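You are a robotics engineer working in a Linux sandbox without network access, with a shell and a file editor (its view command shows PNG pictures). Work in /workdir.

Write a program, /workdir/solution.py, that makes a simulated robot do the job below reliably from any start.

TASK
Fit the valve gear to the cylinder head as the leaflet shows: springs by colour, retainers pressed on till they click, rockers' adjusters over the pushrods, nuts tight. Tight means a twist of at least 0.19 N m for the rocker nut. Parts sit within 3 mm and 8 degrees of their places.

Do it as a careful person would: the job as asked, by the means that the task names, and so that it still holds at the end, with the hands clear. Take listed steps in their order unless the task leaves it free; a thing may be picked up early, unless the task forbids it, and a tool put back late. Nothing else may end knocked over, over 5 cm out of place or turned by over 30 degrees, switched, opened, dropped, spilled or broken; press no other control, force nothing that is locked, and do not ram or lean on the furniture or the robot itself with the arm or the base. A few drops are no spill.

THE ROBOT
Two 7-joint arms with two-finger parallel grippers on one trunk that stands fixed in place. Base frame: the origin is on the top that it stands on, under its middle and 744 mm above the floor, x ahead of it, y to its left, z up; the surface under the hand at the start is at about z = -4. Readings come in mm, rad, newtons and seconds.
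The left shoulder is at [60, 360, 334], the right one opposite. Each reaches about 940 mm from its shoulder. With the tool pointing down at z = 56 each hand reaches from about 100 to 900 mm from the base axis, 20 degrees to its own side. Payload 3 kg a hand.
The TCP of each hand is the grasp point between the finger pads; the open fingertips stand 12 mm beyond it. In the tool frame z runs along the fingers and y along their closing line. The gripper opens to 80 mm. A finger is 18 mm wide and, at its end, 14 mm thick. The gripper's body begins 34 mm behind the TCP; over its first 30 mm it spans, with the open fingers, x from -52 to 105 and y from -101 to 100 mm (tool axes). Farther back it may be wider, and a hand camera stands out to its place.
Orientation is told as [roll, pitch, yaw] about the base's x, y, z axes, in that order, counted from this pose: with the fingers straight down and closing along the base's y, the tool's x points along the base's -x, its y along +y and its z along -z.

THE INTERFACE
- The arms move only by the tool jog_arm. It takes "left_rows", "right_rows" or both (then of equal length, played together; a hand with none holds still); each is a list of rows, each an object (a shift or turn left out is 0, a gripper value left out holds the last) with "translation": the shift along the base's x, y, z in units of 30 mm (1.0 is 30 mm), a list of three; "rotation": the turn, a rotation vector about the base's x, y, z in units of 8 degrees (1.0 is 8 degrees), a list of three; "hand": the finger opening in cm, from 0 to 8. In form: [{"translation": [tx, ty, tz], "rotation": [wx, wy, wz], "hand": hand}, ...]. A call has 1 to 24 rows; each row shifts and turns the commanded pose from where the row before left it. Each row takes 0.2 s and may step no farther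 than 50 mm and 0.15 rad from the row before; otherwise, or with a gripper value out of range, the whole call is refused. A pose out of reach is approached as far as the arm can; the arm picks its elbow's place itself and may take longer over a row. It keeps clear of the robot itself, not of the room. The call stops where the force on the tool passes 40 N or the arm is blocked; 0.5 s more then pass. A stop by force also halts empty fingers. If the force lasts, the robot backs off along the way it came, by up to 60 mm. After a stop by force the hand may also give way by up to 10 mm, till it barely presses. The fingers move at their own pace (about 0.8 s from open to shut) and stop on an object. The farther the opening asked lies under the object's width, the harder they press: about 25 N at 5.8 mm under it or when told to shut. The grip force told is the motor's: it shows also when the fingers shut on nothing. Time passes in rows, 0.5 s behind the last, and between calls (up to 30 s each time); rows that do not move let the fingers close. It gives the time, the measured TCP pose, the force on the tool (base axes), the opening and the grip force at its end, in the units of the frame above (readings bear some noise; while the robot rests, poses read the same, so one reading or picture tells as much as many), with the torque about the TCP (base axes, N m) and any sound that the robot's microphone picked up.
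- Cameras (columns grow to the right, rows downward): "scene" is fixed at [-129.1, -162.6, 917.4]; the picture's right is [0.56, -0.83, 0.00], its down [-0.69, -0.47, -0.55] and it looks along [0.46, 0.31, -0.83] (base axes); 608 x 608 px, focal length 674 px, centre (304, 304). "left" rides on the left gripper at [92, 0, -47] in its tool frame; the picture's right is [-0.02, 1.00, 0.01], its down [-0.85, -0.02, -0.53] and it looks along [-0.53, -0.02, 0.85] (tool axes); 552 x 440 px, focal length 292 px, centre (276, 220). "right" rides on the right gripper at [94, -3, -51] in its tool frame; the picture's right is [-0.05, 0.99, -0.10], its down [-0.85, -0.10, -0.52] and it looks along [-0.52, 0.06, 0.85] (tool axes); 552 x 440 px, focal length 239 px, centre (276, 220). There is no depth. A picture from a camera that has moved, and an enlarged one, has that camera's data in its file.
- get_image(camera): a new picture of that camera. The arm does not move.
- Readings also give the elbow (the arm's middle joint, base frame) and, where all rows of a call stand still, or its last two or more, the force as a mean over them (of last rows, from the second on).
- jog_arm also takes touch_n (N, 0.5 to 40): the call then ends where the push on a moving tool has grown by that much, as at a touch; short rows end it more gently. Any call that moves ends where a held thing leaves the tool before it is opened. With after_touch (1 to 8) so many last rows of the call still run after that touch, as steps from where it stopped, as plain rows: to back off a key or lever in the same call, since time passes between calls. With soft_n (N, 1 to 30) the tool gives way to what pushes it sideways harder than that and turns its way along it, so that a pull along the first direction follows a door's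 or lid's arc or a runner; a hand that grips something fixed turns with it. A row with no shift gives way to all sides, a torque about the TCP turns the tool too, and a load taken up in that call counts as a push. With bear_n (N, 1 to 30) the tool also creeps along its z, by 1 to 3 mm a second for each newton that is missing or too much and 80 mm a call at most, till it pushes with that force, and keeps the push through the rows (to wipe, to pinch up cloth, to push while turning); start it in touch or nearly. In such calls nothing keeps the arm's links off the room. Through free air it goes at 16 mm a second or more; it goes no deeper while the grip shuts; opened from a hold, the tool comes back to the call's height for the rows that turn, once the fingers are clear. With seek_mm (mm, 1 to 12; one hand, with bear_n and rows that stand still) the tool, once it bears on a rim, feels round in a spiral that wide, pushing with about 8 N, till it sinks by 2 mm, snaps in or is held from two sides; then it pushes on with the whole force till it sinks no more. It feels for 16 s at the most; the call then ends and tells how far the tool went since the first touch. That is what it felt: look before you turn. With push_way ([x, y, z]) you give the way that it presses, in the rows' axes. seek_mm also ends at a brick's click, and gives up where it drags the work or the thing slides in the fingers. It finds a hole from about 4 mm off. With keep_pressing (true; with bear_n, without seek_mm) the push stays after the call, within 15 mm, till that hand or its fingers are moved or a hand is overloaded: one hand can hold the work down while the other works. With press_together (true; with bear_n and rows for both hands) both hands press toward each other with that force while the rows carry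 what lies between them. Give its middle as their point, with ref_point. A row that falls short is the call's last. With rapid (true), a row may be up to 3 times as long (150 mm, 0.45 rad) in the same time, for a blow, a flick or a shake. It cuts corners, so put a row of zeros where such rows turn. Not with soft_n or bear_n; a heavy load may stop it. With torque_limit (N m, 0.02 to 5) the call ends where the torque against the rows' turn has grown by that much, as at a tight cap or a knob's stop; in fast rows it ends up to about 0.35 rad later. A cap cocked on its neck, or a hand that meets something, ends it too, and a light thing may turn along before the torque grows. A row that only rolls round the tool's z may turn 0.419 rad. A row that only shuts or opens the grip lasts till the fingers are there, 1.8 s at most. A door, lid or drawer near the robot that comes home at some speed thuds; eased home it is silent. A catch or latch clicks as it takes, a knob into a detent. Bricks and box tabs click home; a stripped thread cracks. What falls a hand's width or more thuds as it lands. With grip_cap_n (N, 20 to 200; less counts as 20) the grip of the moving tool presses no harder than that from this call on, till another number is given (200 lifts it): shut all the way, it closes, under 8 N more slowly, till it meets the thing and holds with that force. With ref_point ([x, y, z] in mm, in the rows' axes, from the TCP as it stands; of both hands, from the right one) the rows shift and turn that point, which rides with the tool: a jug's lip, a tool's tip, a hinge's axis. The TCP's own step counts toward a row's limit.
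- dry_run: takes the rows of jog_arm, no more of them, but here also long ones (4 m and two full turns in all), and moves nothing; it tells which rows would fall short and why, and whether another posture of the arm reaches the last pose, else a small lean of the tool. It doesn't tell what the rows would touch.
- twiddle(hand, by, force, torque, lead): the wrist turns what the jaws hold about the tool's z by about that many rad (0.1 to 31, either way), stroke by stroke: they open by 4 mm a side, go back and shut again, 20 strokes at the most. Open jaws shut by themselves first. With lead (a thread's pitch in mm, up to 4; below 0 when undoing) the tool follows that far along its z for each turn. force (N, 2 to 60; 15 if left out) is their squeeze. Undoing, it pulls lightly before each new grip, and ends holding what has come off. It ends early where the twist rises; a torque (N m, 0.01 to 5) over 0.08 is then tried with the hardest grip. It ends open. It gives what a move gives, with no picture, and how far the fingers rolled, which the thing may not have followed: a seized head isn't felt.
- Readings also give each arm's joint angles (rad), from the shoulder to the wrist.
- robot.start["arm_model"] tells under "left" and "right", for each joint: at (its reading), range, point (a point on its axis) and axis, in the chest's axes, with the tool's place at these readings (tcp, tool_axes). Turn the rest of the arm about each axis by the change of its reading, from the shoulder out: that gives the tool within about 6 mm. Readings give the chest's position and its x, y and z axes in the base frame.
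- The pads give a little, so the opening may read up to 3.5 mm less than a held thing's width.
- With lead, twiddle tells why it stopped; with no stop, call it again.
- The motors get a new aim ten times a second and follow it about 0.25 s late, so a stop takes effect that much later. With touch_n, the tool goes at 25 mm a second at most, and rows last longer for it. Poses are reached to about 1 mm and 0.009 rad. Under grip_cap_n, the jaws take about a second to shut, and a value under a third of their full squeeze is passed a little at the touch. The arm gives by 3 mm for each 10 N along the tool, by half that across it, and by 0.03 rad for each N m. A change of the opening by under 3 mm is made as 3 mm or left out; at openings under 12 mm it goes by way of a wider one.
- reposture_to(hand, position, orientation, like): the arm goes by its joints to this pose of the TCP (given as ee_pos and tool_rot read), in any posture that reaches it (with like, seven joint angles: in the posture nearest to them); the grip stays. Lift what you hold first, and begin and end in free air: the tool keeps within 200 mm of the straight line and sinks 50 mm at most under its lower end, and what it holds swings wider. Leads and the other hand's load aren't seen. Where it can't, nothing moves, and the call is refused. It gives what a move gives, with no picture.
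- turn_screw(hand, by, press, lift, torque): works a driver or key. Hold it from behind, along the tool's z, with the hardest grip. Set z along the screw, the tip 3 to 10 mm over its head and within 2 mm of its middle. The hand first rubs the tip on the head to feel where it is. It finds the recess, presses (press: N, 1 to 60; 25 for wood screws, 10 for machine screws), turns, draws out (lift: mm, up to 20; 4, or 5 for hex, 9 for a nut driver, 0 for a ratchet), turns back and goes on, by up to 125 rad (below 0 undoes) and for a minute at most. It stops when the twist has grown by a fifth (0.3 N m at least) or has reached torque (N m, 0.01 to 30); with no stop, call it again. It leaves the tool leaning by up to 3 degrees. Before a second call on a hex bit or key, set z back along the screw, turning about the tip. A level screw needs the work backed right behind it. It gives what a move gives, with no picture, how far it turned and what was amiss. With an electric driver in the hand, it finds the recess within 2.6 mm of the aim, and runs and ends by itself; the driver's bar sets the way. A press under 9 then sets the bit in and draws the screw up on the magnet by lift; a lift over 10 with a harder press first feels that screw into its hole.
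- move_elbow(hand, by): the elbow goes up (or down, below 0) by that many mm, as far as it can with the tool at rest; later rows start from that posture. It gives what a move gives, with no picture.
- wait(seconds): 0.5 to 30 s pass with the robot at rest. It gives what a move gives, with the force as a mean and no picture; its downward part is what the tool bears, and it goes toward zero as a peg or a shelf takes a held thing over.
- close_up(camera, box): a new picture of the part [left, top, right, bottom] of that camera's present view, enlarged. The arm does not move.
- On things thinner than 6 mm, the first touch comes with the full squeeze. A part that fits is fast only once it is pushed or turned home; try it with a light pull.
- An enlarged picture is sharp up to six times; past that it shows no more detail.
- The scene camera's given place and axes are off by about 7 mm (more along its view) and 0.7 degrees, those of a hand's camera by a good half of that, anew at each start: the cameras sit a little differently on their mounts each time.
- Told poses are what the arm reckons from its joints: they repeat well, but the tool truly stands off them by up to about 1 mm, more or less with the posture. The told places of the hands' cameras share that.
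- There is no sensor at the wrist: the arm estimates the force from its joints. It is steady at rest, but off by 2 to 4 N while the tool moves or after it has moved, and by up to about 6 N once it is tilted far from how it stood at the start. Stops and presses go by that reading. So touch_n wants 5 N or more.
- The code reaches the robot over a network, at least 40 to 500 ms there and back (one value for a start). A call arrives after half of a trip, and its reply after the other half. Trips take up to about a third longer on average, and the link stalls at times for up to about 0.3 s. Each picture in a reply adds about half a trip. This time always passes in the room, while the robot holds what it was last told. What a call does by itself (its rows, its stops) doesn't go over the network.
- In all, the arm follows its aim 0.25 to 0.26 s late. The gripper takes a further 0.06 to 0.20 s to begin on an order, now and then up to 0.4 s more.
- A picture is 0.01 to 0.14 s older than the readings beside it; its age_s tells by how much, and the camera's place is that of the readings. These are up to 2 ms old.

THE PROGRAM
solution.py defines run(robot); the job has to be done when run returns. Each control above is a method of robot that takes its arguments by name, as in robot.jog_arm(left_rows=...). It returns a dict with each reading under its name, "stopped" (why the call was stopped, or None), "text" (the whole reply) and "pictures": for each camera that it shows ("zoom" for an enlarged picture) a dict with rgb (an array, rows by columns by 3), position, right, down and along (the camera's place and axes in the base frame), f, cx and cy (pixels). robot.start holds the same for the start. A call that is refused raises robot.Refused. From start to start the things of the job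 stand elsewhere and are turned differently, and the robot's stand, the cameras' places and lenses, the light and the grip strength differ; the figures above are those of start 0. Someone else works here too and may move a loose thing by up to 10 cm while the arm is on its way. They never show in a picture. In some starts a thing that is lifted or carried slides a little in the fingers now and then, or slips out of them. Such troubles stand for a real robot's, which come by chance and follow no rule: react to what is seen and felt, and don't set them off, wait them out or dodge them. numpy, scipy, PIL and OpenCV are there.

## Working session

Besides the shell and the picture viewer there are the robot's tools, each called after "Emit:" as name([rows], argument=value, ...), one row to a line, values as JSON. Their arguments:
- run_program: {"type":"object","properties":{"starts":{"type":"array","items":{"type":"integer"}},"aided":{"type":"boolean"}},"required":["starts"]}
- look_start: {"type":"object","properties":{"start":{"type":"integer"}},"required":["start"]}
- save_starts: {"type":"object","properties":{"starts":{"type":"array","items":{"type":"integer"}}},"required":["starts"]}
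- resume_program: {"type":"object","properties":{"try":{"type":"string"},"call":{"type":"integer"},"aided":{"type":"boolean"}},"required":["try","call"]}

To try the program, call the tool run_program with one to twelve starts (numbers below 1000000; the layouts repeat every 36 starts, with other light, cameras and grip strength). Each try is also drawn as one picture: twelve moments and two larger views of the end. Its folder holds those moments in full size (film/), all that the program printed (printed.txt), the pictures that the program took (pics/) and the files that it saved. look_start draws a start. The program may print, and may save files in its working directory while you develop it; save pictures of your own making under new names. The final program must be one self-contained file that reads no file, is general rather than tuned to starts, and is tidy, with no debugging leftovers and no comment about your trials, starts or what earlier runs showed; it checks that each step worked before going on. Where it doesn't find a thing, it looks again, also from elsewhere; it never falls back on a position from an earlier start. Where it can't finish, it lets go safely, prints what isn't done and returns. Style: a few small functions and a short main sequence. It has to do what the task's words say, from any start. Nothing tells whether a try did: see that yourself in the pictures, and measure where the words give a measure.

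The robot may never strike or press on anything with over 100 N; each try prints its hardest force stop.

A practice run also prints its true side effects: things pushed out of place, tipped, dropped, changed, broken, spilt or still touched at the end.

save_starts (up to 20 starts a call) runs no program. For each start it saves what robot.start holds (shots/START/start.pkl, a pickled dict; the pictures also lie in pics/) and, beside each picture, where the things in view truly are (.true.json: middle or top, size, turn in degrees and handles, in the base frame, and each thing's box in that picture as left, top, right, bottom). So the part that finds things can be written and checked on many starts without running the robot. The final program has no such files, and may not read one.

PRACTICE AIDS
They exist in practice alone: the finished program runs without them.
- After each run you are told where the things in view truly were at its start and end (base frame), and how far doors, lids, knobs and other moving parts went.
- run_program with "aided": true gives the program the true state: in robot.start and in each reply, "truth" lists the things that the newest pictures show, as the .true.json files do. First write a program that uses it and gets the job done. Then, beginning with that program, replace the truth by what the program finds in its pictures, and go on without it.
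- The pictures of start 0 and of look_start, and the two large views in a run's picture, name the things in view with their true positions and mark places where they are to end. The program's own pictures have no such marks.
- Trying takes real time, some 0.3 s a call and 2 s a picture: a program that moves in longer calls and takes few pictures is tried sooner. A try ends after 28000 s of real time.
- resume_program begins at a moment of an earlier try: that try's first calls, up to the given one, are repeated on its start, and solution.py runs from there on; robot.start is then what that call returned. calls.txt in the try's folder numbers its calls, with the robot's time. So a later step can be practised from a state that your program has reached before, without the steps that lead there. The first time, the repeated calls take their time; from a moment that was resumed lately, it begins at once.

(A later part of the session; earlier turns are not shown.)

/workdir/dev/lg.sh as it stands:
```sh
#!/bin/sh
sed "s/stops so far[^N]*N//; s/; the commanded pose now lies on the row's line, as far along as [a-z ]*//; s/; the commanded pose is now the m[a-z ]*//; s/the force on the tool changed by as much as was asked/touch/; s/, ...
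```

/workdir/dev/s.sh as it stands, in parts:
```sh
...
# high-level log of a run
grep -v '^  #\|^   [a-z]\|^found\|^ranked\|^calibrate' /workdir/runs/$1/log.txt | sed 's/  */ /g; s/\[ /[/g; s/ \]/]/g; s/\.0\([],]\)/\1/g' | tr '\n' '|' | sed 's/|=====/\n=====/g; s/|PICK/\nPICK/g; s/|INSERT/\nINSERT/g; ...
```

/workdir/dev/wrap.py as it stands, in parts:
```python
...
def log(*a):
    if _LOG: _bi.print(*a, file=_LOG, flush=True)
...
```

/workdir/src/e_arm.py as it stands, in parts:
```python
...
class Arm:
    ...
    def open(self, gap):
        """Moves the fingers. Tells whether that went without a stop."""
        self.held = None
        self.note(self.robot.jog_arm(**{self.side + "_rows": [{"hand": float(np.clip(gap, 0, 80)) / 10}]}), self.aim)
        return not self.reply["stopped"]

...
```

Emit:
run_program(starts=[39,46,49,69], aided=true)

```text
start 39: the program ran to its end; ended at 2073 s after 847 calls; force stops 1, the hardest at 43 N; side effects: none; picture: runs/035_start39/film.png
truly, at the start (base frame, mm): cylinder head middle [284.0, 94.0, 67.0], turned -26.0 degrees; red valve spring middle [386.0, 333.0, 27.0], turned 30.0 degrees; pushrod middle [421.0, 279.0, 48.0], turned -139.0 degrees; rocker arm middle [430.0, -205.0, 10.0], turned 13.0 degrees; blue valve spring middle [376.0, 371.0, 27.0], turned 153.0 degrees; pushrod middle [437.0, 326.0, 48.0], turned 5.0 degrees; rocker arm middle [144.0, -17.0, 11.0], turned -97.0 degrees; blue valve spring middle [344.0, 266.0, 27.0], turned -74.0 degrees; pushrod middle [452.0, 373.0, 48.0], turned 52.0 degrees; rocker arm middle [340.0, -93.0, 21.0], turned 51.0 degrees; red valve spring middle [373.0, 407.0, 27.0], turned 171.0 degrees; pushrod middle [468.0, 420.0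, 48.0], turned -132.0 degrees; rocker arm middle [317.0, -317.0, 11.0], turned 145.0 degrees; spring retainer middle [285.0, 487.0, 10.0], turned -9.0 degrees; rocker nut middle [176.0, -95.0, 19.0], turned 73.0 degrees; spring retainer middle [318.0, 432.0, 14.0], turned -110.0 degrees
truly, at the end (base frame, mm): cylinder head middle [285.0, 97.0, 67.0], turned -26.0 degrees; red valve spring middle [387.0, 334.0, 27.0], turned 30.0 degrees; pushrod middle [421.0, 280.0, 48.0], turned -138.0 degrees; rocker arm middle [307.0, 85.0, 106.0], turned -26.0 degrees; blue valve spring middle [376.0, 371.0, 27.0], turned 153.0 degrees; pushrod middle [437.0, 327.0, 48.0], turned 5.0 degrees; rocker arm middle [261.0, 107.0, 106.0], turned -26.0 degrees; blue valve spring middle [345.0, 266.0, 27.0], turned -74.0 degrees; pushrod middle [452.0, 374.0, 48.0], turned 52.0 degrees; rocker arm middle [215.0, 129.0, 106.0], turned -26.0 degrees; red valve spring middle [373.0, 408.0, 27.0], turned 171.0 degrees; pushrod middle [468.0, 421.0, 48.0], turned -132.0 degrees; rocker arm middle [353.0, 62.0, 106.0], turned -26.0 degrees; spring retainer middle [284.0, 488.0, 10.0], turned -13.0 degrees; rocker nut middle [308.0, 85.0, 122.0], turned -87.0 degrees; spring retainer middle [318.0, 433.0, 14.0], turned -110.0 degrees

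start 46: the program ran to its end; ended at 2262 s after 1109 calls; force stops 5, the hardest at 49 N; side effects: none; picture: runs/035_start46/film.png
truly, at the start (base frame, mm): cylinder head middle [264.0, 85.0, 69.0], turned -88.0 degrees; red valve spring middle [268.0, 323.0, 26.0], turned 6.0 degrees; pushrod middle [384.0, 236.0, 49.0], turned 6.0 degrees; rocker arm middle [293.0, -161.0, 20.0], turned 8.0 degrees; blue valve spring middle [291.0, 383.0, 26.0], turned 97.0 degrees; pushrod middle [371.0, 287.0, 49.0], turned 138.0 degrees; rocker arm middle [152.0, -2.0, 10.0], turned 147.0 degrees; blue valve spring middle [294.0, 454.0, 26.0], turned 67.0 degrees; pushrod middle [358.0, 338.0, 49.0], turned -81.0 degrees; rocker arm middle [369.0, -162.0, 20.0], turned -173.0 degrees; red valve spring middle [277.0, 254.0, 26.0], turned 4.0 degrees; pushrod middle [344.0, 388.0, 49.0], turned 150.0 degrees; rocker arm middle [324.0, -305.0, 11.0], turned 16.0 degrees; rocker nut middle [197.0, -113.0, 18.0], turned -1.0 degrees; spring retainer middle [174.0, 390.0, 13.0], turned 153.0 degrees; rocker nut middle [248.0, -130.0, 18.0], turned 13.0 degrees
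truly, at the end (base frame, mm): cylinder head middle [266.0, 86.0, 69.0], turned -88.0 degrees; red valve spring middle [268.0, 322.0, 26.0], turned 6.0 degrees; pushrod middle [384.0, 236.0, 49.0], turned 6.0 degrees; rocker arm middle [263.0, 113.0, 110.0], turned -86.0 degrees; blue valve spring middle [291.0, 383.0, 26.0], turned 97.0 degrees; pushrod middle [371.0, 287.0, 49.0], turned 138.0 degrees; rocker arm middle [264.0, 58.0, 110.0], turned -89.0 degrees; blue valve spring middle [295.0, 454.0, 26.0], turned 67.0 degrees; pushrod middle [358.0, 338.0, 49.0], turned -81.0 degrees; rocker arm middle [262.0, 167.0, 110.0], turned -89.0 degrees; red valve spring middle [277.0, 254.0, 26.0], turned 4.0 degrees; pushrod middle [344.0, 388.0, 49.0], turned 150.0 degrees; rocker arm middle [266.0, 5.0, 110.0], turned -88.0 degrees; rocker nut middle [265.0, 58.0, 135.0], turned 101.0 degrees; spring retainer middle [174.0, 390.0, 13.0], turned 153.0 degrees; rocker nut middle [262.0, 167.0, 126.0], turned 84.0 degrees

start 49: the program ran to its end; ended at 1539 s after 684 calls; force stops 1, the hardest at 47 N; side effects: none; picture: runs/035_start49/film.png
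truly, at the start (base frame, mm): cylinder head middle [254.0, 143.0, 63.0], turned -77.0 degrees; red valve spring middle [275.0, 487.0, 22.0], turned -154.0 degrees; pushrod middle [379.0, 332.0, 44.0], turned 61.0 degrees; rocker arm middle [165.0, -269.0, 1.0], turned -141.0 degrees; blue valve spring middle [293.0, 392.0, 22.0], turned 102.0 degrees; pushrod middle [364.0, 380.0, 44.0], turned 173.0 degrees; rocker arm middle [465.0, -90.0, 6.0], turned 81.0 degrees; blue valve spring middle [363.0, 249.0, 22.0], turned 137.0 degrees; pushrod middle [349.0, 428.0, 44.0], turned 62.0 degrees; rocker arm middle [436.0, -199.0, 16.0], turned -139.0 degrees; red valve spring middle [247.0, 435.0, 22.0], turned 128.0 degrees; pushrod middle [333.0, 476.0, 44.0], turned -134.0 degrees; rocker arm middle [348.0, -214.0, 16.0], turned -28.0 degrees; spring retainer middle [163.0, 473.0, 9.0], turned 114.0 degrees; rocker nut middle [226.0, -21.0, 14.0], turned -9.0 degrees; spring retainer middle [188.0, 419.0, 9.0], turned 81.0 degrees
truly, at the end (base frame, mm): cylinder head middle [255.0, 145.0, 63.0], turned -77.0 degrees; red valve spring middle [275.0, 488.0, 22.0], turned -154.0 degrees; pushrod middle [380.0, 332.0, 44.0], turned 61.0 degrees; rocker arm middle [270.0, 68.0, 103.0], turned -77.0 degrees; blue valve spring middle [293.0, 393.0, 22.0], turned 102.0 degrees; pushrod middle [364.0, 380.0, 44.0], turned 173.0 degrees; rocker arm middle [259.0, 119.0, 103.0], turned -78.0 degrees; blue valve spring middle [363.0, 249.0, 22.0], turned 137.0 degrees; pushrod middle [349.0, 428.0, 44.0], turned 62.0 degrees; rocker arm middle [235.0, 222.0, 103.0], turned -77.0 degrees; red valve spring middle [247.0, 435.0, 22.0], turned 128.0 degrees; pushrod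 middle [333.0, 476.0, 44.0], turned -134.0 degrees; rocker arm middle [247.0, 170.0, 103.0], turned -77.0 degrees; spring retainer middle [163.0, 473.0, 9.0], turned 114.0 degrees; rocker nut middle [248.0, 170.0, 119.0], turned 116.0 degrees; spring retainer middle [188.0, 420.0, 9.0], turned 81.0 degrees

start 69: the program ran to its end; ended at 1591 s after 699 calls; force stops 2, the hardest at 50 N; side effects: none; picture: runs/035_start69/film.png
truly, at the start (base frame, mm): cylinder head middle [305.0, -106.0, 62.0], turned -87.0 degrees; red valve spring middle [288.0, 99.0, 20.0], turned 13.0 degrees; pushrod middle [398.0, 61.0, 42.0], turned -91.0 degrees; rocker arm middle [520.0, -349.0, 4.0], turned -101.0 degrees; blue valve spring middle [282.0, 216.0, 20.0], turned -77.0 degrees; pushrod middle [388.0, 112.0, 42.0], turned 82.0 degrees; rocker arm middle [220.0, -384.0, 2.0], turned -17.0 degrees; blue valve spring middle [320.0, 72.0, 20.0], turned -117.0 degrees; pushrod middle [379.0, 162.0, 42.0], turned 3.0 degrees; rocker arm middle [383.0, -419.0, 14.0], turned 80.0 degrees; red valve spring middle [288.0, 167.0, 20.0], turned -64.0 degrees; pushrod middle [369.0, 212.0, 42.0], turned 84.0 degrees; rocker arm middle [471.0, -443.0, 14.0], turned 134.0 degrees; spring retainer middle [99.0, 185.0, -5.0], turned 110.0 degrees; rocker nut middle [239.0, -272.0, 12.0], turned -170.0 degrees; spring retainer middle [223.0, 164.0, 7.0], turned 74.0 degrees
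truly, at the end (base frame, mm): cylinder head middle [306.0, -106.0, 62.0], turned -87.0 degrees; red valve spring middle [289.0, 99.0, 20.0], turned 13.0 degrees; pushrod middle [399.0, 61.0, 42.0], turned -91.0 degrees; rocker arm middle [305.0, -133.0, 102.0], turned -87.0 degrees; blue valve spring middle [282.0, 216.0, 20.0], turned -77.0 degrees; pushrod middle [389.0, 111.0, 42.0], turned 82.0 degrees; rocker arm middle [309.0, -186.0, 102.0], turned -87.0 degrees; blue valve spring middle [321.0, 72.0, 20.0], turned -117.0 degrees; pushrod middle [379.0, 162.0, 42.0], turned 3.0 degrees; rocker arm middle [304.0, -80.0, 102.0], turned -87.0 degrees; red valve spring middle [289.0, 167.0, 20.0], turned -64.0 degrees; pushrod middle [370.0, 212.0, 42.0], turned 84.0 degrees; rocker arm middle [301.0, -26.0, 102.0], turned -87.0 degrees; spring retainer middle [99.0, 185.0, -5.0], turned 110.0 degrees; rocker nut middle [303.0, -80.0, 118.0], turned -110.0 degrees; spring retainer middle [223.0, 164.0, 7.0], turned 74.0 degrees
```

```bash
cd /workdir; for s in 39 46 49 69; do echo "## $s"; grep 'PRINT\|=====\|^NUT\|^twist\|^top' runs/035_start$s/log.txt | sed 's/the torque against the rows.*/TQ/; s/the force on the tool.*/FORCE/; s/  */ /g; s/\.0\([,)]\)/\1/g' | tr '\n' '|' | sed 's/|=====/\n=====/g'; echo; done
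```

```text
## 39
===== red spring 1 call 71 t 160.0
===== rocker 1 call 71 t 160.0
===== rocker 2 call 110 t 265.5
===== rocker 3 call 141 t 320.6
===== rocker 4 call 175 t 381.3
===== nut 1 call 243 t 510.1|NUT|top [-0.3 0.35 0.39]|twist 0.23 0.17 |NUT|twist 0.15 0.09 |NUT|twist 0.12 0.06 |NUT|twist 0.22 0.2 |NUT|twist 0.14 0.07 |NUT
===== nut 2 call 345 t 798.6|PRINT Trying again, as the head was not where it had been seen.|NUT|top [0.93 0. 0.31]|twist -0.06 0.0 stopped in row 3 (right hand):|NUT|twist 0.03 0.02 stopped in row 5 (right hand):|NUT|twist 0.09 0.04 stopped in row 3 (right hand):|NUT|twist -0.16 0.01 stopped in row 3 (right hand):|NUT|twist 0.11 0.02 stopped in row 3 (right hand):|NUT
===== nut 3 call 534 t 1253.5|PRINT Trying again, as the head was not where it had been seen.|NUT (122, -70)|top [0.33 1.06 0.29]|twist 0.09 0.17 |NUT (122, -84)|twist 0.02 0.04 |NUT (122, -86)|twist 0.09 0.04 stopped in row 5 (right hand):|NUT (122, -86)|twist 0.09 0.13 |NUT (122, -87)|twist -0.04 0.11 |NUT (122, -88)
===== nut 4 call 716 t 1704.2|NUT|top [-0.38 0.42 -0.28]|twist 0.14 0.04 stopped in row 5 (right hand):|NUT|twist 0.09 0.03 stopped in row 4 (right hand):|NUT|twist 0.02 0.0 stopped in row 3 (right hand):|NUT|twist 0.12 0.21 |NUT|twist 0.01 0.03 |NUT|
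## 46
===== red spring 1 call 71 t 134.5
===== rocker 1 call 71 t 134.5
===== rocker 2 call 110 t 228.3
===== rocker 3 call 150 t 295.4|PRINT Trying again, as stopped in row 6 (left hand): the held thing left the tool; the commanded pose is now the measured one.|PRINT Trying again, as the part was not where it had been seen.
===== rocker 4 call 308 t 569.2|PRINT Trying again, as no free way was found.
===== nut 1 call 500 t 937.0|PRINT Trying again, as the part would not go on.|NUT|top [-0.41 0.53 -0.66]|twist 0.22 0.01 |NUT|twist -0.14 -0.02 |NUT|twist 0.04 0.22 |NUT|twist 0.05 0.08 |NUT|twist 0.24 0.23 |NUT
===== nut 2 call 658 t 1321.4|NUT|top [ 0.43 -0.06 0.1 ]|twist -0.08 0.02 stopped in row 7 (left hand): |NUT|twist 0.03 0.04 stopped in row 3 (left hand): |NUT|twist 0.16 0.01 stopped in row 3 (left hand): |NUT|twist 0.01 0.1 stopped in row 3 (left hand): |NUT|twist 0.06 -0.01 stopped in row 2 (left hand): |NUT
===== nut 3 call 774 t 1602.1|PRINT Trying again, as the part would not go on.|PRINT Trying again, as stopped in row 2 (right hand): the held thing left the tool; the commanded pose is now the measured one.|top [0.31 0.23 9.3 ]|NUT (136, -165)|top [0.01 0.03 9.4 ]|twist 0.05 0.1 |NUT (136, 176)|twist -0.21 -0.09 |NUT (136, 158)|twist 0.09 0.09 |NUT (135, 139)|twist 0.05 0.17 |NUT (135, 120)|twist -0.15 0.01 |NUT (135, 101)
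===== nut 4 call 924 t 1839.6|PRINT Trying again, as the part lies otherwise than planned.|PRINT Trying again, as the grip missed.|NUT|top [ 0.72 -0.29 0.23]|twist 0.0 0.01 stopped in row 10 (left hand):|NUT|twist 0.0 0.04 stopped in row 4 (left hand): |NUT|twist 0.07 0.14 |NUT|twist 0.14 0.0 stopped in row 6 (left hand): |NUT|twist 0.04 0.03 stopped in row 6 (left hand): |NUT|
## 49
===== red spring 1 call 70 t 139.3
===== rocker 1 call 70 t 139.3
===== rocker 2 call 107 t 234.6
===== rocker 3 call 139 t 285.2
===== rocker 4 call 171 t 337.4|PRINT Trying again, as stopped in row 8 (right hand): the held thing left the tool; the commanded pose is now the measured one.|PRINT Trying again, as the part was not where it had been seen.|PRINT Trying again, as the fingers met something.|PRINT Trying again, as the fingers met something.|PRINT Trying again, as the part was not where it had been seen.
===== nut 1 call 317 t 610.7|NUT|top [-0.32 -0.32 -0.04]|twist 0.08 0.03 |NUT|twist 0.08 0.03 |NUT|twist 0.18 0.14 |NUT|twist 0.05 0.11 |NUT|twist 0.08 0.08 |NUT
===== nut 2 call 401 t 831.7|NUT (119, 126)|top [ 0.07 0.19 -0.12]|twist 0.01 0.02 stopped in row 3 (right hand):|NUT (119, 122)|twist 0.05 0.0 |NUT (119, 120)|twist 0.18 0.11 stopped in row 3 (right hand):|NUT (119, 118)|twist 0.14 0.09 |NUT (119, 116)|twist -0.07 0.01 stopped in row 2 (right hand):|NUT (119, 116)
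===== nut 3 call 489 t 1048.5|NUT|top [ 0.29 0.04 -0.17]|twist 0.22 0.22 |NUT|twist 0.1 0.11 |NUT|twist 0.11 0.12 |NUT|twist -0.01 0.04 |NUT|twist -0.1 -0.08 |NUT
===== nut 4 call 584 t 1293.5|NUT|top [ 0.28 -0.44 0.52]|twist 0.12 0.01 stopped in row 3 (left hand): |NUT|twist 0.02 0.04 stopped in row 3 (left hand): |NUT|twist 0.12 -0.05 stopped in row 11 (left hand):|NUT|twist -0.22 -0.13 stopped in row 6 (left hand): |NUT|twist -0.22 -0.15 stopped in row 2 (left hand): |NUT|
## 69
===== red spring 1 call 70 t 138.3
===== rocker 1 call 70 t 138.3
===== rocker 2 call 113 t 241.9
===== rocker 3 call 146 t 296.4
===== rocker 4 call 179 t 350.7|PRINT Trying again, as the part was not where it had been seen.
===== nut 1 call 300 t 581.4|NUT|top [0.01 0.21 0.86]|twist 0.13 0.12 |NUT|twist 0.19 0.06 |NUT|twist 0.08 0.06 |NUT|twist 0.3 0.1 |NUT|twist 0.11 0.03 stopped in row 3 (left hand): |NUT
===== nut 2 call 386 t 813.7|NUT (118, -99)|top [-0.1 -0.03 1.04]|twist 0.11 0.02 stopped in row 7 (left hand): |NUT (118, -105)|twist 0.05 -0.04 stopped in row 3 (left hand): |NUT (118, -106)|twist 0.11 0.22 |NUT (118, -108)|twist -0.04 0.0 |NUT (118, -109)|twist 0.24 0.2 |NUT (118, -110)
===== nut 3 call 473 t 1038.6|NUT|top [0.09 0.3 0.32]|twist 0.18 0.2 |NUT|twist 0.04 0.1 |NUT|twist 0.07 0.03 stopped in row 3 (right hand):|NUT|twist 0.25 0.25 |NUT|twist 0.24 0.15 |NUT
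===== nut 4 call 574 t 1294.0|NUT|top [ 0.55 -0.67 0.99]|twist -0.01 0.03 stopped in row 4 (left hand): |NUT|twist 0.21 0.02 stopped in row 3 (left hand): |NUT|twist 0.17 -0.01 stopped in row 4 (left hand): |NUT|twist 0.31 0.07 |NUT|twist 0.15 0.1 |NUT|
```

```bash
cd /workdir; sh dev/lg.sh 035_start39 | awk '/===== nut 3/,/===== nut 4/' | sed 's/\[0.0*[0-9]*, -*0.0*[0-9]*, /[/; s/ g1[0-9.]*\/[0-9.]*//' | grep -v close_up | cut -c1-170 | tail -44 | head -32; grep -h 'passed its limit' runs/035_start*/log.txt | cut -c1-190
```

```text
  #681 jog r t=1642.7  [307.9, 84.4, 163.1] [-2.283] F[-1.2, 0.3, -0.2] Tz0.08 g37.6/0.1
     TRUE ([307.0, 83.0, 122.0], -70.0, 0)
confirm nut 3 [ 0.39 -0.56 -0.3 ] [-0.   -0.01  1.  ] 0.7
NUT (122.0, -70.0)
  #684 jog r t=1645.3  [307.8, 84.4, 163.2] [-2.286] F[-1.5, 0.3, -0.1] Tz0.09
  #685 jog r t=1647.1  [307.6, 84.4, 151.7] [-2.286] F[-0.7, -0.2, 1.6] Tz0.11
  #686 jog r t=1649.8 {'touch_n': 6} [307.2, 84.6, 143.3] [-2.286] F[-3.0, -1.7, 2.4] Tz0.17 stopped in row 9: touch
top [0.33 1.06 0.29]
  #687 jog r t=1650.9  [307.4, 84.2, 145.8] [-2.286] F[-2.4, -1.5, 1.7] Tz0.11
  #688 jog r t=1652.0  [307.9, 83.4, 145.8] [-0.009, -0.002, -2.287] F[-2.0, -2.0, 2.4] Tz0.15
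  #689 jog r t=1655.5  [307.5, 83.4, 142.9] [-2.288] F[-5.6, -8.3, 23.2] Tz0.14
  #690 jog r t=1659.0  [307.0, 84.5, 142.9] [-2.611] F[-5.2, -5.2, 20.4] Tz0.24
  #691 jog r t=1660.4  [307.4, 83.2, 143.9] [-2.618] F[-1.2, -1.0, 2.1] Tz0.07
twist 0.09 0.17 
NUT (122.0, -84.0)
  #693 jog r t=1662.0  [307.1, 83.5, 146.6] [-2.618] F[-0.6, -1.5, 2.2] Tz0.08
  #694 jog r t=1663.6  [307.1, 83.5, 145.5] [-2.285] F[-0.3, -1.0, 2.5] Tz0.14
  #695 jog r t=1667.0  [306.8, 83.7, 142.9] [-2.288] F[-4.0, -8.1, 22.8] Tz0.13
  #696 jog r t=1670.5  [307.3, 84.8, 143.1] [-2.615] F[-1.6, -5.1, 19.0] Tz0.16
  #697 jog r t=1672.0  [306.9, 83.4, 144.1] [-2.62] F[-1.0, -1.5, 0.8] Tz0.12
twist 0.02 0.04 
NUT (122.0, -86.0)
  #699 jog r t=1673.7  [307.0, 83.6, 146.6] [-2.62] F[-0.8, -1.6, 0.9] Tz0.16
  #700 jog r t=1675.1  [307.3, 82.7, 145.8] [-0.002, -0.002, -2.286] F[-1.2, -1.1, -0.5] Tz0.06
  #701 jog r t=1678.6  [307.5, 83.2, 142.9] [-2.29] F[-4.5, -9.2, 20.4] Tz0.13
  #702 jog r t=1680.4  [306.3, 84.2, 143.2] [-2.373] F[-0.3, -2.5, 0.5] Tz0.15  stopped in row 5: the force on the tool passed its limit at 43 N (the readings are from af
  #703 jog r t=1681.5  [306.0, 84.4, 144.1] [-2.375] F[-0.4, -2.3, -0.4] Tz0.11 
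twist 0.09 0.04 stopped in row 5:
NUT (122.0, -86.0)
  #705 jog r t=1683.2  [306.3, 84.1, 146.3] [-2.375] F[-0.6, -1.7, -0.1] Tz0.07 
  #706 jog r t=1684.2  [306.7, 83.5, 145.0] [-2.292] F[-0.9, -0.2, -0.4] Tz0.12 
  #707 jog r t=1687.7  [307.5, 83.6, 142.9] [-2.292] F[-3.9, -8.3, 20.1] Tz0.06 
  #702 jog r t=1680.4  [306.3, 84.2, 143.2] [0.0, 0.0, -2.373] F[-0.3, -2.5, 0.5] Tz0.15 g12.6/0.0 stops so far: 1, the hardest at 43 N stopped in row 5 (right hand): the force on the tool p
  #286 jog r t=541.7  [368.8, -164.5, 26.9] [-0.004, 0.007, 1.071] F[1.5, 0.5, -0.1] Tz0.11 g20.6/32.7 stops so far: 1, the hardest at 40 N stopped in row 1 (right hand): the force on the to
  #748 jog l t=1572.5 {'torque_limit': 0.22} [263.0, 111.9, 148.0] [0.0, 0.0, 0.396] F[-2.0, 2.3, 9.9] Tz0.01 g13.0/0.0 stops so far: 2, the hardest at 40 N stopped in row 7 (left hand): the
  #760 jog l t=1587.0 {'torque_limit': 0.22} [262.9, 112.1, 147.9] [0.0, 0.0, 0.531] F[-1.0, -1.9, 0.5] Tz0.06 g13.0/0.1 stops so far: 3, the hardest at 49 N stopped in row 3 (left hand): th
  #766 jog l t=1594.1 {'torque_limit': 0.22} [262.8, 111.6, 148.1] [0.0, 0.0, 0.515] F[-2.1, 4.1, 11.2] Tz0.07 g13.0/0.1 stops so far: 4, the hardest at 49 N stopped in row 3 (left hand): th
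  #1102 jog l t=2250.7 {'torque_limit': 0.22} [266.3, 3.0, 148.2] [0.0, 0.0, -0.122] F[0.8, -1.8, 0.8] Tz0.02 g13.0/0.0 stops so far: 5, the hardest at 49 N stopped in row 6 (left hand): the
  #677 jog l t=1528.1 {'torque_limit': 0.22} [270.9, 68.3, 140.0] [0.002, 0.002, 0.218] F[1.5, 1.2, 0.9] Tz-0.14 g13.1/0.0 stops so far: 1, the hardest at 47 N stopped in row 2 (left hand): 
  #384 jog l t=812.8  [299.8, -26.6, 139.3] [0.002, 0.0, 0.026] F[2.3, 0.5, 1.6] Tz0.25 g13.4/0.1 stops so far: 1, the hardest at 41 N stopped in row 3 (left hand): the force on the tool pas
  #560 jog r t=1272.7  [306.6, -133.1, 139.4] [0.002, 0.0, 2.395] F[-0.9, 1.5, 1.4] Tz-0.03 g12.6/0.0 stops so far: 2, the hardest at 50 N stopped in row 3 (right hand): the force on the too
```

```bash
cd /workdir; for r in 018 019 020 021 022 023; do echo "#### $r"; tail -22 runs/${r}_start0/solution.py | grep -n -i 'twid\|torque\|rot' | cut -c1-220 | head -5; wc -l runs/${r}_start0/printed.txt; done; ls -la dev/e1[0-3].py dev/e[89].py
```

```text
#### 018
9:                log(f"  #{s.n} {name[:3]} {h[0]} t={o['time_s']} {kk or ''} {o[h+'_ee_pos']} {o[h+'_tool_rot']} F{o[h+'_wrist_force']} Tz{o[h+'_torque'][2]} g{o[h+'_finger_gap']}/{o[h+'_grasp_force']}", *extra)
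0 runs/018_start0/printed.txt
#### 019
9:                log(f"  #{s.n} {name[:3]} {h[0]} t={o['time_s']} {kk or ''} {o[h+'_ee_pos']} {o[h+'_tool_rot']} F{o[h+'_wrist_force']} Tz{o[h+'_torque'][2]} g{o[h+'_finger_gap']}/{o[h+'_grasp_force']}", *extra)
0 runs/019_start0/printed.txt
#### 020
9:                log(f"  #{s.n} {name[:3]} {h[0]} t={o['time_s']} {kk or ''} {o[h+'_ee_pos']} {o[h+'_tool_rot']} F{o[h+'_wrist_force']} Tz{o[h+'_torque'][2]} g{o[h+'_finger_gap']}/{o[h+'_grasp_force']}", *extra)
0 runs/020_start0/printed.txt
#### 021
9:                log(f"  #{s.n} {name[:3]} {h[0]} t={o['time_s']} {kk or ''} {o[h+'_ee_pos']} {o[h+'_tool_rot']} F{o[h+'_wrist_force']} Tz{o[h+'_torque'][2]} g{o[h+'_finger_gap']}/{o[h+'_grasp_force']}", *extra)
20 runs/021_start0/printed.txt
#### 022
9:                log(f"  #{s.n} {name[:3]} {h[0]} t={o['time_s']} {kk or ''} {o[h+'_ee_pos']} {o[h+'_tool_rot']} F{o[h+'_wrist_force']} Tz{o[h+'_torque'][2]} g{o[h+'_finger_gap']}/{o[h+'_grasp_force']}", *extra)
0 runs/022_start0/printed.txt
#### 023
9:                log(f"  #{s.n} {name[:3]} {h[0]} t={o['time_s']} {kk or ''} {o[h+'_ee_pos']} {o[h+'_tool_rot']} F{o[h+'_wrist_force']} Tz{o[h+'_torque'][2]} g{o[h+'_finger_gap']}/{o[h+'_grasp_force']}", *extra)
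14 runs/023_start0/printed.txt
-rw-r--r-- 1 agent agent 2313 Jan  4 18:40 dev/e10.py
-rw-r--r-- 1 agent agent  945 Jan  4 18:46 dev/e11.py
-rw-r--r-- 1 agent agent  491 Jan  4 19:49 dev/e12.py
-rw-r--r-- 1 agent agent  429 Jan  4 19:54 dev/e13.py
-rw-r--r-- 1 agent agent 1568 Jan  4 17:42 dev/e8.py
-rw-r--r-- 1 agent agent  877 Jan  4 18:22 dev/e9.py
```

```bash
cd /workdir; for e in 10 11 12 13; do echo "### e$e"; cut -c1-240 dev/e$e.py; done
```

```text
### e10
S=.932
def hp(h,u,v,z):
    o,yaw={'left':([302.07,198.38,50.2],-1.6274),'right':([302.98,198.35,50.8],-1.634)}[h]
    return apply(frame(o,(0,0,yaw),S),[u,v,z])
def pick(a,name,spots,dz,yaw,w):
  for x,y in spots:
    a.travel(a.pushed_out(frame((x,y,190),(0,0,yaw)))); a.open(w+12); a.follow([frame((x,y,120),(0,0,yaw))],20)
    T=[t for c in (a.side,'scene') for t in a.robot.get_image(camera=c)['truth'] if name in t['name'] and t['tilt']<5 and t['centre'][2]<50]
    t=min(T,key=lambda t:norm(np.subtract(t['centre'][:2],(x,y)))); x,y=t['centre'][:2]; ztip=t['foot_top_z'][0]+dz; log(t)
    if 'arm' in name: yaw=np.radians(t['yaw'])+np.pi/2
    a.follow([frame((x,y,120),(0,0,yaw)),frame((x,y,ztip+42),(0,0,yaw))],20); a.feel(frame((x,y,ztip+12),(0,0,yaw)))
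    a.open(0); a.follow([frame((x,y,ztip+72),(0,0,yaw)),a.pushed_out(frame((x,y,200),(0,0,yaw)))])
    if a.gap>5: return
def tr(a,z=55):
    o=a.robot.get_image(camera=a.side); log('     TRUTH',[(t['name'],t['centre'],t['yaw'],t['tilt'],t['foot_top_z']) for t in o['truth'] if t['centre'][2]>z and 'head' not in t['name']])
def bear(a,n,rows=4,**k):
    a.reply=a.robot.jog_arm(**{a.side+'_rows':[{}]*rows},bear_n=n,**k); a.aim=a.pose
def run(robot):
    L,R=[Arm(robot,s) for s in ('left','right')]
    R.follow([frame((450,0,340))]); R.park(); Y=(0,0,-.06)
    def put(a,p,up,gap,step=3):
        a.travel(frame((p[0],p[1],200),Y)); a.follow([frame(p+up*UP,Y)],20); tr(a); log('seat',p); assert a.gap>5; a.feel(frame(p-3*UP,Y),step,6)
    def leave(a,p,gap):
        a.open(gap); a.follow([frame(p+60*UP,Y)]); tr(a); a.follow([frame((p[0],p[1],200),Y)])
    pick(L,'valve spring',[(345,577),(356,405),(367,471)],22*S,0,23)
    p=hp('left',78,-32,22)+12*UP; put(L,p,50,32); leave(L,p,32)
    pick(L,'retainer',[(288,494),(344,631)],1.8,0,24)
    p=hp('left',78,-32,36)+12*UP; put(L,p,20,32,2); tr(L)
    for n in (8,12,16,20,25,30):
        bear(L,n); tr(L)
    leave(L,p,32)
    pick(L,'pushrod',[(427.8,375.4),(421,421)],46,0,11)
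    p=hp('left',78,32,45.5)-3*UP; put(L,p,28,22); leave(L,p,22)
    L.park()
    pick(R,'rocker arm',[(288.2,-110.5),(412,-168)],5.5,1.218+np.pi/2,19)
    p=hp('right',78,0,40)+17.5*UP; put(R,p,36,28); leave(R,p,28)
    pick(R,'nut',[(254.7,48.7)]*2,8*S,0,24)
    p=hp('right',78,0,66)+12*UP; put(R,p,20,28); tr(R)
### e11
def run(robot):
    L,R=[Arm(robot,s) for s in ('left','right')]; Y=(0,0,-.06)
    def put(a,p,up,gap,step=3):
        a.travel(frame((p[0],p[1],200),Y)); a.follow([frame(p+up*UP,Y)],20); tr(a); log('seat',p); assert a.gap>5; a.feel(frame(p-3*UP,Y),step,6)
    def leave(a,p,gap):
        a.open(gap); a.follow([frame(p+60*UP,Y)]); tr(a); a.follow([frame((p[0],p[1],200),Y)])
    p=hp('left',78,-32,43)+12*UP
    L.open(9); L.follow([frame(p+15*UP,Y)],20); L.feel(frame(p-3*UP,Y),2,6); tr(L)
    for n in (10,15,18,21,24,27,30):
        bear(L,n); tr(L)
    leave(L,p,32)
    pick(L,'pushrod',[(427.8,375.4),(421,421)],46,0,11)
    p=hp('left',78,32,45.5)-3*UP; put(L,p,28,22); leave(L,p,22)
    L.park()
    pick(R,'rocker arm',[(288.2,-110.5),(412,-168)],5.5,1.218+np.pi/2,19)
    p=hp('right',78,0,40)+17.5*UP; put(R,p,36,28); leave(R,p,28)
    pick(R,'nut',[(254.7,48.7)]*2,8*S,1.5,24)
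    p=hp('right',78,0,66)+12*UP; put(R,p,20,28); tr(R)
### e12
def run(robot):
    L,R=[Arm(robot,s) for s in ('left','right')]
    def at(yaw,z=124.8): return frame((298.2,125.6,z),(0,0,yaw))
    R.open(31); R.reply=robot.twiddle(hand='right',by=3,torque=.12,lead=1.2); R.aim=R.pose; nut(R)
    R.follow([at(yaw_of(R.pose),145)]); R.open(13)
    for n in (15,20,20,25,25,28,28):
        log('TOP',n); R.follow([at(2,145)]); R.follow([at(2,138)]); R.feel(at(2,130),3,6); bear(R,n)
        roll(R,.35,7,bear_n=n); nut(R); R.follow([shifted(z=16)@R.pose])
### e13
def run(robot):
    import pickle,time
    b=Bench(robot)
    for a in b.arms:
        p=a.pose; a.follow([shifted(z=max(330-p[2,3],0))@p,shifted(min(450-p[0,3],0),0,max(330-p[2,3],0))@p])
    b.take_stock=lambda views: None
    b.measure(0)
    pickle.dump(dict(head=b.head,scale=b.scale,**{a.side:(a.mount,a.gain) for a in b.arms}),open('cal.pkl','wb'))
    log([t for t in robot.start['truth'] if t['name']=='cylinder head'])
```

```bash
cd /workdir; for r in 021 022 023; do echo "#### $r"; awk '/^def run/{p=1} /dev recorder/{p=0} p' runs/${r}_start0/solution.py | head -12 | cut -c1-200; sed 's/\[[0-9. ,-]*\] \[[0-9.-]*, [0-9.-]*, /[/; s/stops so far[^N]*N//' runs/${r}_start0/log.txt | grep -v close_up | cut -c1-170 | head -34; done 2>&1 | head -125
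```

```text
#### 021
def run(robot):
    L,R=[Arm(robot,s) for s in ('left','right')]
    def at(yaw,z=124.8): return frame((298.2,125.6,z),(0,0,yaw))
    def go(yaw,z=124.8,gap=31):
        R.follow([at(yaw_of(R.pose),150)]); R.open(gap); R.follow([at(yaw,150)]); R.follow([at(yaw,z+3)],10); R.follow([at(yaw,z)])
    def loosen():
        R.open(31); go(1.0); R.open(0); roll(R,-1.5,4); R.open(31); log('loosened'); nut(R)
    R.open(31)
    for gap in (12,16,19,21):
        log('TOP',gap); go(2.8,135,gap); bear(R,30)
        for k in range(3): roll(R,.8,8,bear_n=30); nut(R)
        loosen()
  #1 jog r t=290.7  [-3.138] F[-0.2, 1.0, -0.8] Tz0.0 g31.2/0.1
TOP 12
  #2 jog r t=291.8  [-3.138] F[2.1, 1.4, -0.8] Tz0.05 g31.2/0.1
  #3 jog r t=293.0  [-3.138] F[2.1, 1.5, -0.7] Tz0.06 g12.2/0.0
  #4 jog r t=294.4  [2.799] F[-0.6, 0.5, -1.2] Tz0.09 g12.2/0.0
  #5 jog r t=295.6  [2.803] F[0.2, 1.0, 0.7] Tz0.13 g12.2/0.0
  #6 jog r t=296.6  [2.803] F[0.3, 1.2, 0.8] Tz0.13 g12.2/0.0
  #7 jog r t=298.2 {'bear_n': 30} [2.803] F[-3.9, -6.9, 29.1] Tz0.12 g14.1/4.4
  #8 jog r t=300.1 {'bear_n': 30} [2.396] F[-1.0, -1.2, 1.8] Tz0.08 g12.2/0.0  stopped in row 6 (right hand): the force on the tool passed its limit at 53 N (the readings
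  #9 get_image r
     NUT [([304.0, 198.0, 62.0], -93.0, 0, [7.0, 116.0]), ([298.0, 126.0, 113.0], 30.0, 0, [104.0, 121.0])]
  #10 jog r t=303.0 {'bear_n': 30} [1.595] F[2.8, -9.8, 29.4] Tz0.26 g12.2/0.1 
  #11 get_image r
     NUT [([304.0, 198.0, 61.0], -93.0, 0, [7.0, 115.0]), ([298.0, 126.0, 112.0], 3.0, 0, [104.0, 121.0])]
  #12 jog r t=305.4 {'bear_n': 30} [1.213] F[-0.2, 0.6, 0.6] Tz0.02 g12.2/0.1  stopped in row 6 (right hand): the force on the tool passed its limit at 40 N (the readings
  #13 get_image r
     NUT [([304.0, 198.0, 61.0], -93.0, 0, [7.0, 116.0]), ([298.0, 126.0, 113.0], -1.0, 0, [104.0, 121.0])]
  #14 jog r t=307.2  [1.215] F[-0.4, 0.9, -1.1] Tz0.0 g31.2/0.1 
  #15 jog r t=308.3  [1.215] F[-0.4, 1.4, -1.8] Tz-0.09 g31.2/0.1 
  #16 jog r t=309.3  [1.215] F[-0.3, 1.4, -1.6] Tz-0.1 g31.2/0.0 
  #17 jog r t=310.5  [0.997] F[0.3, 1.2, -1.8] Tz-0.11 g31.2/0.1 
  #18 jog r t=311.9  [0.998] F[0.2, 1.3, 0.2] Tz0.18 g31.2/0.0 
  #19 jog r t=312.9  [0.998] F[-0.1, 1.1, -0.3] Tz0.14 g31.2/0.0 
  #20 jog r t=314.2  [0.998] F[2.3, 0.0, -0.2] Tz0.0 g22.4/24.9 
  #21 jog r t=315.8  [2.505] F[1.1, -0.5, 1.1] Tz0.05 g22.4/25.2 
  #22 jog r t=317.5  [2.505] F[-0.2, 0.5, -0.6] Tz0.15 g31.5/0.1 
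loosened
  #23 get_image r
     NUT [([304.0, 198.0, 61.0], -93.0, 0, [7.0, 116.0]), ([298.0, 126.0, 113.0], -1.0, 0, [104.0, 121.0])]
TOP 16
  #24 jog r t=319.0  [2.505] F[0.6, 0.9, -1.5] Tz-0.13 g31.5/0.1 
  #25 jog r t=320.2  [2.505] F[0.5, 1.0, -1.4] Tz-0.13 g16.3/0.0 
  #26 jog r t=321.7  [2.8] F[0.2, 0.5, -1.0] Tz-0.01 g16.3/0.1 
  #27 jog r t=322.9  [2.796] F[-0.7, 0.8, 0.4] Tz0.18 g16.3/0.1 
#### 022
def run(robot):
    L,R=[Arm(robot,s) for s in ('left','right')]
    def at(yaw,z=124.6): return frame((298.4,125.6,z),(0,0,yaw))
    for c in range(20):
        R.open(31); R.follow([at(3.7-c*.15)]); R.follow([at(3.7-c*.15)]); R.open(0); y=nyaw(R); w=yaw_of(R.pose)
        def now(): return y+np.degrees((yaw_of(R.pose)-w+np.pi)%(2*np.pi)-np.pi)
        while now()>27:
            roll(R,.1,1); log('S',c,1,now(),R.reply['right_torque'][2])
        log('CHECK',now(),nyaw(R))
        while now()<85:
            roll(R,-.1,1); log('S',c,-1,now(),R.reply['right_torque'][2])
    for tq in (.05,.1,.1,.14,.14,.17,.17,.2,.2):
  #1 jog r t=282.3  [-2.391] F[0.0, 1.3, -0.4] Tz0.0 g31.2/0.1
  #2 jog r t=283.5  [-2.583] F[0.5, 0.8, -0.1] Tz0.0 g31.2/0.0
  #3 jog r t=284.5  [-2.58] F[0.5, 1.0, 0.1] Tz-0.01 g31.2/0.1
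  #4 jog r t=285.8  [-2.581] F[1.2, -1.6, 0.6] Tz0.03 g22.4/25.0
  #5 get_image r
  #6 jog r t=288.1  [-2.683] F[0.6, 3.2, -1.2] Tz-0.09 g22.4/25.0
S 0 1 90.15568724947676 -0.09
  #7 jog r t=289.8  [-2.779] F[0.3, 2.2, -3.4] Tz-0.01 g22.4/25.1
S 0 1 84.65520647205025 -0.01
  #8 jog r t=290.8  [-2.882] F[-0.1, 2.5, -5.2] Tz0.05 g22.4/25.0
S 0 1 78.75374118220275 0.05
  #9 jog r t=292.0  [-2.984] F[1.5, 2.2, -4.0] Tz0.08 g22.4/25.2
S 0 1 72.90968626393351 0.08
  #10 jog r t=293.0  [-3.075] F[0.5, 1.6, -4.1] Tz0.1 g22.4/25.2
S 0 1 67.69574168034846 0.1
  #11 jog r t=294.0  [3.107] F[0.8, 1.0, -4.9] Tz0.07 g22.4/25.2
S 0 1 61.89825063022344 0.07
  #12 jog r t=295.1  [3.002] F[1.0, 1.6, -4.4] Tz0.06 g22.4/25.0
S 0 1 55.88205054137577 0.06
  #13 jog r t=296.1  [2.9] F[-1.0, 1.9, -4.0] Tz0.0 g22.4/24.8
S 0 1 50.037594551451505 0.0
  #14 jog r t=297.2  [2.807] F[-0.3, 2.1, -3.7] Tz0.0 g22.4/24.9
S 0 1 44.70908705673485 0.0
  #15 jog r t=298.3  [2.702] F[-0.1, 3.2, -4.8] Tz-0.04 g22.4/25.4
S 0 1 38.69303020786118 -0.04
  #16 jog r t=299.3  [2.604] F[1.1, 1.8, -4.8] Tz0.01 g22.4/25.5
S 0 1 33.07804381557907 0.01
  #17 jog r t=300.3  [2.502] F[0.2, 0.3, -4.7] Tz0.06 g22.4/25.0
S 0 1 27.233874305244655 0.06
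  #18 jog r t=301.3  [2.403] F[0.6, -0.2, -1.5] Tz0.09 g22.4/24.9
S 0 1 21.56187861303944 0.09
  #19 get_image r
CHECK 21.56187861303944 26.0
  #20 jog r t=302.8  [2.504] F[0.6, 1.6, -1.0] Tz0.01 g22.4/24.6
#### 023
def run(robot):
    L,R=[Arm(robot,s) for s in ('left','right')]
    def at(yaw,z=124.8): return frame((298.2,125.6,z),(0,0,yaw))
    R.open(31); R.reply=robot.twiddle(hand='right',by=3,torque=.12,lead=1.2); R.aim=R.pose; nut(R)
    R.follow([at(yaw_of(R.pose),145)]); R.open(13)
    for n in (15,20,20,25,25,28,28):
        log('TOP',n); R.follow([at(2,145)]); R.follow([at(2,138)]); R.feel(at(2,130),3,6); bear(R,n)
        roll(R,.35,7,bear_n=n); nut(R); R.follow([shifted(z=16)@R.pose])


def run(robot):
    global _LOG
  #1 jog r t=290.7  [-3.138] F[-0.2, 1.0, -0.8] Tz0.0 g31.2/0.1
  #2 twi r t=303.6 {'by': 3, 'torque': 0.12, 'lead': 1.2} [3.11] F[-0.6, 1.6, 0.7] Tz-0.01 g35.3/0.1 fingers rolled: 0.559 strokes: 2 stopped: the twist at the wrist rose
  #3 get_image r
     NUT [([303.0, 198.0, 62.0], -93.0, 0, [7.0, 116.0]), ([298.0, 126.0, 113.0], 19.0, 0, [104.0, 121.0])]
  #4 jog r t=305.2  [3.11] F[0.1, 1.0, -1.7] Tz-0.03 g35.3/0.0
  #5 jog r t=306.7  [3.11] F[0.1, 0.8, -2.0] Tz-0.02 g13.3/0.1
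TOP 15
  #6 jog r t=309.3  [1.996] F[-0.5, 1.1, -0.4] Tz-0.08 g13.3/0.0
  #7 jog r t=310.3  [2.002] F[0.4, 1.7, 0.5] Tz-0.03 g13.3/0.0
  #8 jog r t=311.9 {'touch_n': 6} [2.002] F[-0.5, 1.6, 0.2] Tz0.03 g13.3/0.0 stopped in row 3 (right hand): the force on the tool changed by as much as was asked; the com
  #9 jog r t=313.5 {'bear_n': 15} [2.002] F[-3.2, -3.8, 14.1] Tz0.02 g13.7/0.0
  #10 jog r t=315.7 {'bear_n': 15} [1.658] F[-0.8, -5.3, 14.2] Tz0.19 g13.3/0.0
  #11 get_image r
     NUT [([303.0, 198.0, 61.0], -93.0, 0, [7.0, 115.0]), ([298.0, 126.0, 113.0], 13.0, 0, [104.0, 121.0])]
  #12 jog r t=317.2  [1.655] F[-0.3, 0.3, -0.8] Tz-0.02 g13.3/0.1
TOP 20
  #13 jog r t=318.7  [2.0] F[0.3, 1.3, -1.2] Tz-0.09 g13.3/0.0
  #14 jog r t=319.7  [1.997] F[0.0, 1.4, -0.6] Tz0.09 g13.3/0.0
```

```bash
cd /workdir; cat runs/023_start0/printed.txt | cut -c1-150 | tr '\n' ' ' | sed 's/\[(\[30[^)]*), //g; s/(\[298.0, 126.0, //g; s/, 0, \[104.0, 121.0\])\]//g'; echo; grep -v '^S \|jog\|get_image' runs/022_start0/log.txt | sed 's/\[[0-9. ,-]*\] \[[0-9. ,-]*\] F\[[0-9. ,-]*\]//; s/\[(\[30[^)]*), //; s/\(CHECK [0-9]*\)\.[0-9]*/\1/' | cut -c1-200 | tr '\n' '|' | sed 's/|  #/\n#/g'; echo; python3 - <<'E'
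import numpy as np
R=[list(map(float,l.split()[1:])) for l in open('/workdir/runs/022_start0/log.txt') if l.startswith('S ')]
R=np.array(R)
for d in (1,-1):
    print(d,[(a,round(R[(R[:,1]==d)&(abs(R[:,2]-a)<4),3].mean(),2)) for a in range(24,92,8)])
E
grep -h twi runs/020_start0/log.txt runs/019_start0/log.txt runs/01[5-8]*/log.txt 2>/dev/null| sed 's/\[[0-9. ,-]*\] \[[0-9. ,-]*\] F\[[0-9. ,-]*\]//' | cut -c1-260 | head
```

```text
CHECK 21 26.0|CHECK 26 27.0|CHECK 21 22.0|CHECK 21 21.0|CHECK 26 26.0|CHECK 26 28.0|CHECK 23 23.0|CHECK 24 23.0|CHECK 21 23.0|CHECK 23 23.0|CHECK 22 19.0|CHECK 24 25.0|CHECK 23 28.0|CHECK 22 22.0|CHECK 23 23.0|CHECK 22 22.0|CHECK 22 24.0|CHECK 23 24.0|CHECK 24 25.0|CHECK 25 28.0
#573 twi r t=895.1 {'by': 3, 'torque': 0.05}  Tz-0.07 g35.0/0.1 fingers rolled: 1.065 strokes: 3 stopped: the twist at the wrist rose to the torque asked for|TW 0.05 30.0 the twist at the wrist rose to the torque asked for 1.065 3|TW back 80.0
#583 twi r t=919.2 {'by': 3, 'torque': 0.1}  Tz0.14 g36.1/0.1 fingers rolled: 0.733 strokes: 2 stopped: the twist at the wrist rose to the torque asked for|TW 0.1 23.0 the twist at the wrist rose to the torque asked for 0.733 2|TW back 80.0
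#593 twi r t=944.5 {'by': 3, 'torque': 0.1}  Tz0.04 g36.1/0.0 fingers rolled: 0.733 strokes: 2 stopped: the twist at the wrist rose to the torque asked for|TW 0.1 21.0 the twist at the wrist rose to the torque asked for 0.733 2|TW back 72.0
#603 twi r t=970.0 {'by': 3, 'torque': 0.14}  Tz0.01 g35.3/0.0 fingers rolled: 0.733 strokes: 2 stopped: the twist at the wrist rose to the torque asked for|TW 0.14 17.0 the twist at the wrist rose to the torque asked for 0.733 2|TW back 76.0
#613 twi r t=996.0 {'by': 3, 'torque': 0.14}  Tz0.07 g35.0/0.0 fingers rolled: 0.733 strokes: 2 stopped: the twist at the wrist rose to the torque asked for|TW 0.14 21.0 the twist at the wrist rose to the torque asked for 0.733 2|TW back 73.0
#623 twi r t=1022.5 {'by': 3, 'torque': 0.17}  Tz0.06 g35.3/0.1 fingers rolled: 0.855 strokes: 2 stopped: the twist at the wrist rose to the torque asked for|TW 0.17 17.0 the twist at the wrist rose to the torque asked for 0.855 2|TW back 76.0
#633 twi r t=1043.4 {'by': 3, 'torque': 0.17}  Tz0.12 g35.3/0.0 fingers rolled: 3.002 strokes: 2|TW 0.17 16.0 None 3.002 2|TW back 77.0
#643 twi r t=1064.5 {'by': 3, 'torque': 0.2}  Tz0.14 g35.3/0.1 fingers rolled: 3.002 strokes: 2|TW 0.2 15.0 None 3.002 2|TW back 78.0
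#653 twi r t=1085.7 {'by': 3, 'torque': 0.2}  Tz0.05 g35.3/0.0 fingers rolled: 3.002 strokes: 2|TW 0.2 16.0 None 3.002 2|TW back 77.0|cpu 3.197840169|
1 [(24, np.float64(0.13)), (32, np.float64(0.07)), (40, np.float64(0.07)), (48, np.float64(0.08)), (56, np.float64(0.09)), (64, np.float64(0.06)), (72, np.float64(0.05)), (80, np.float64(0.05)), (88, np.float64(0.04))]
-1 [(24, np.float64(-0.0)), (32, np.float64(0.04)), (40, np.float64(0.07)), (48, np.float64(0.06)), (56, np.float64(0.08)), (64, np.float64(0.05)), (72, np.float64(0.04)), (80, np.float64(0.06)), (88, np.float64(0.08))]
  #76 twi r t=303.8 {'by': 3, 'lead': 1.25, 'torque': 0.22, 'force': 60}  Tz0.01 g35.0/0.2 stops so far: 1, the hardest at 68 N fingers rolled: 0.017 strokes: 2 stopped: the twist at the wrist rose to the torque asked for
  #78 twi r t=325.8 {'by': 3, 'lead': 0.1, 'torque': 0.22}  Tz-0.04 g35.3/0.1 stops so far: 1, the hardest at 68 N fingers rolled: 1.065 strokes: 4 stopped: the twist at the wrist rose to the torque asked for
```

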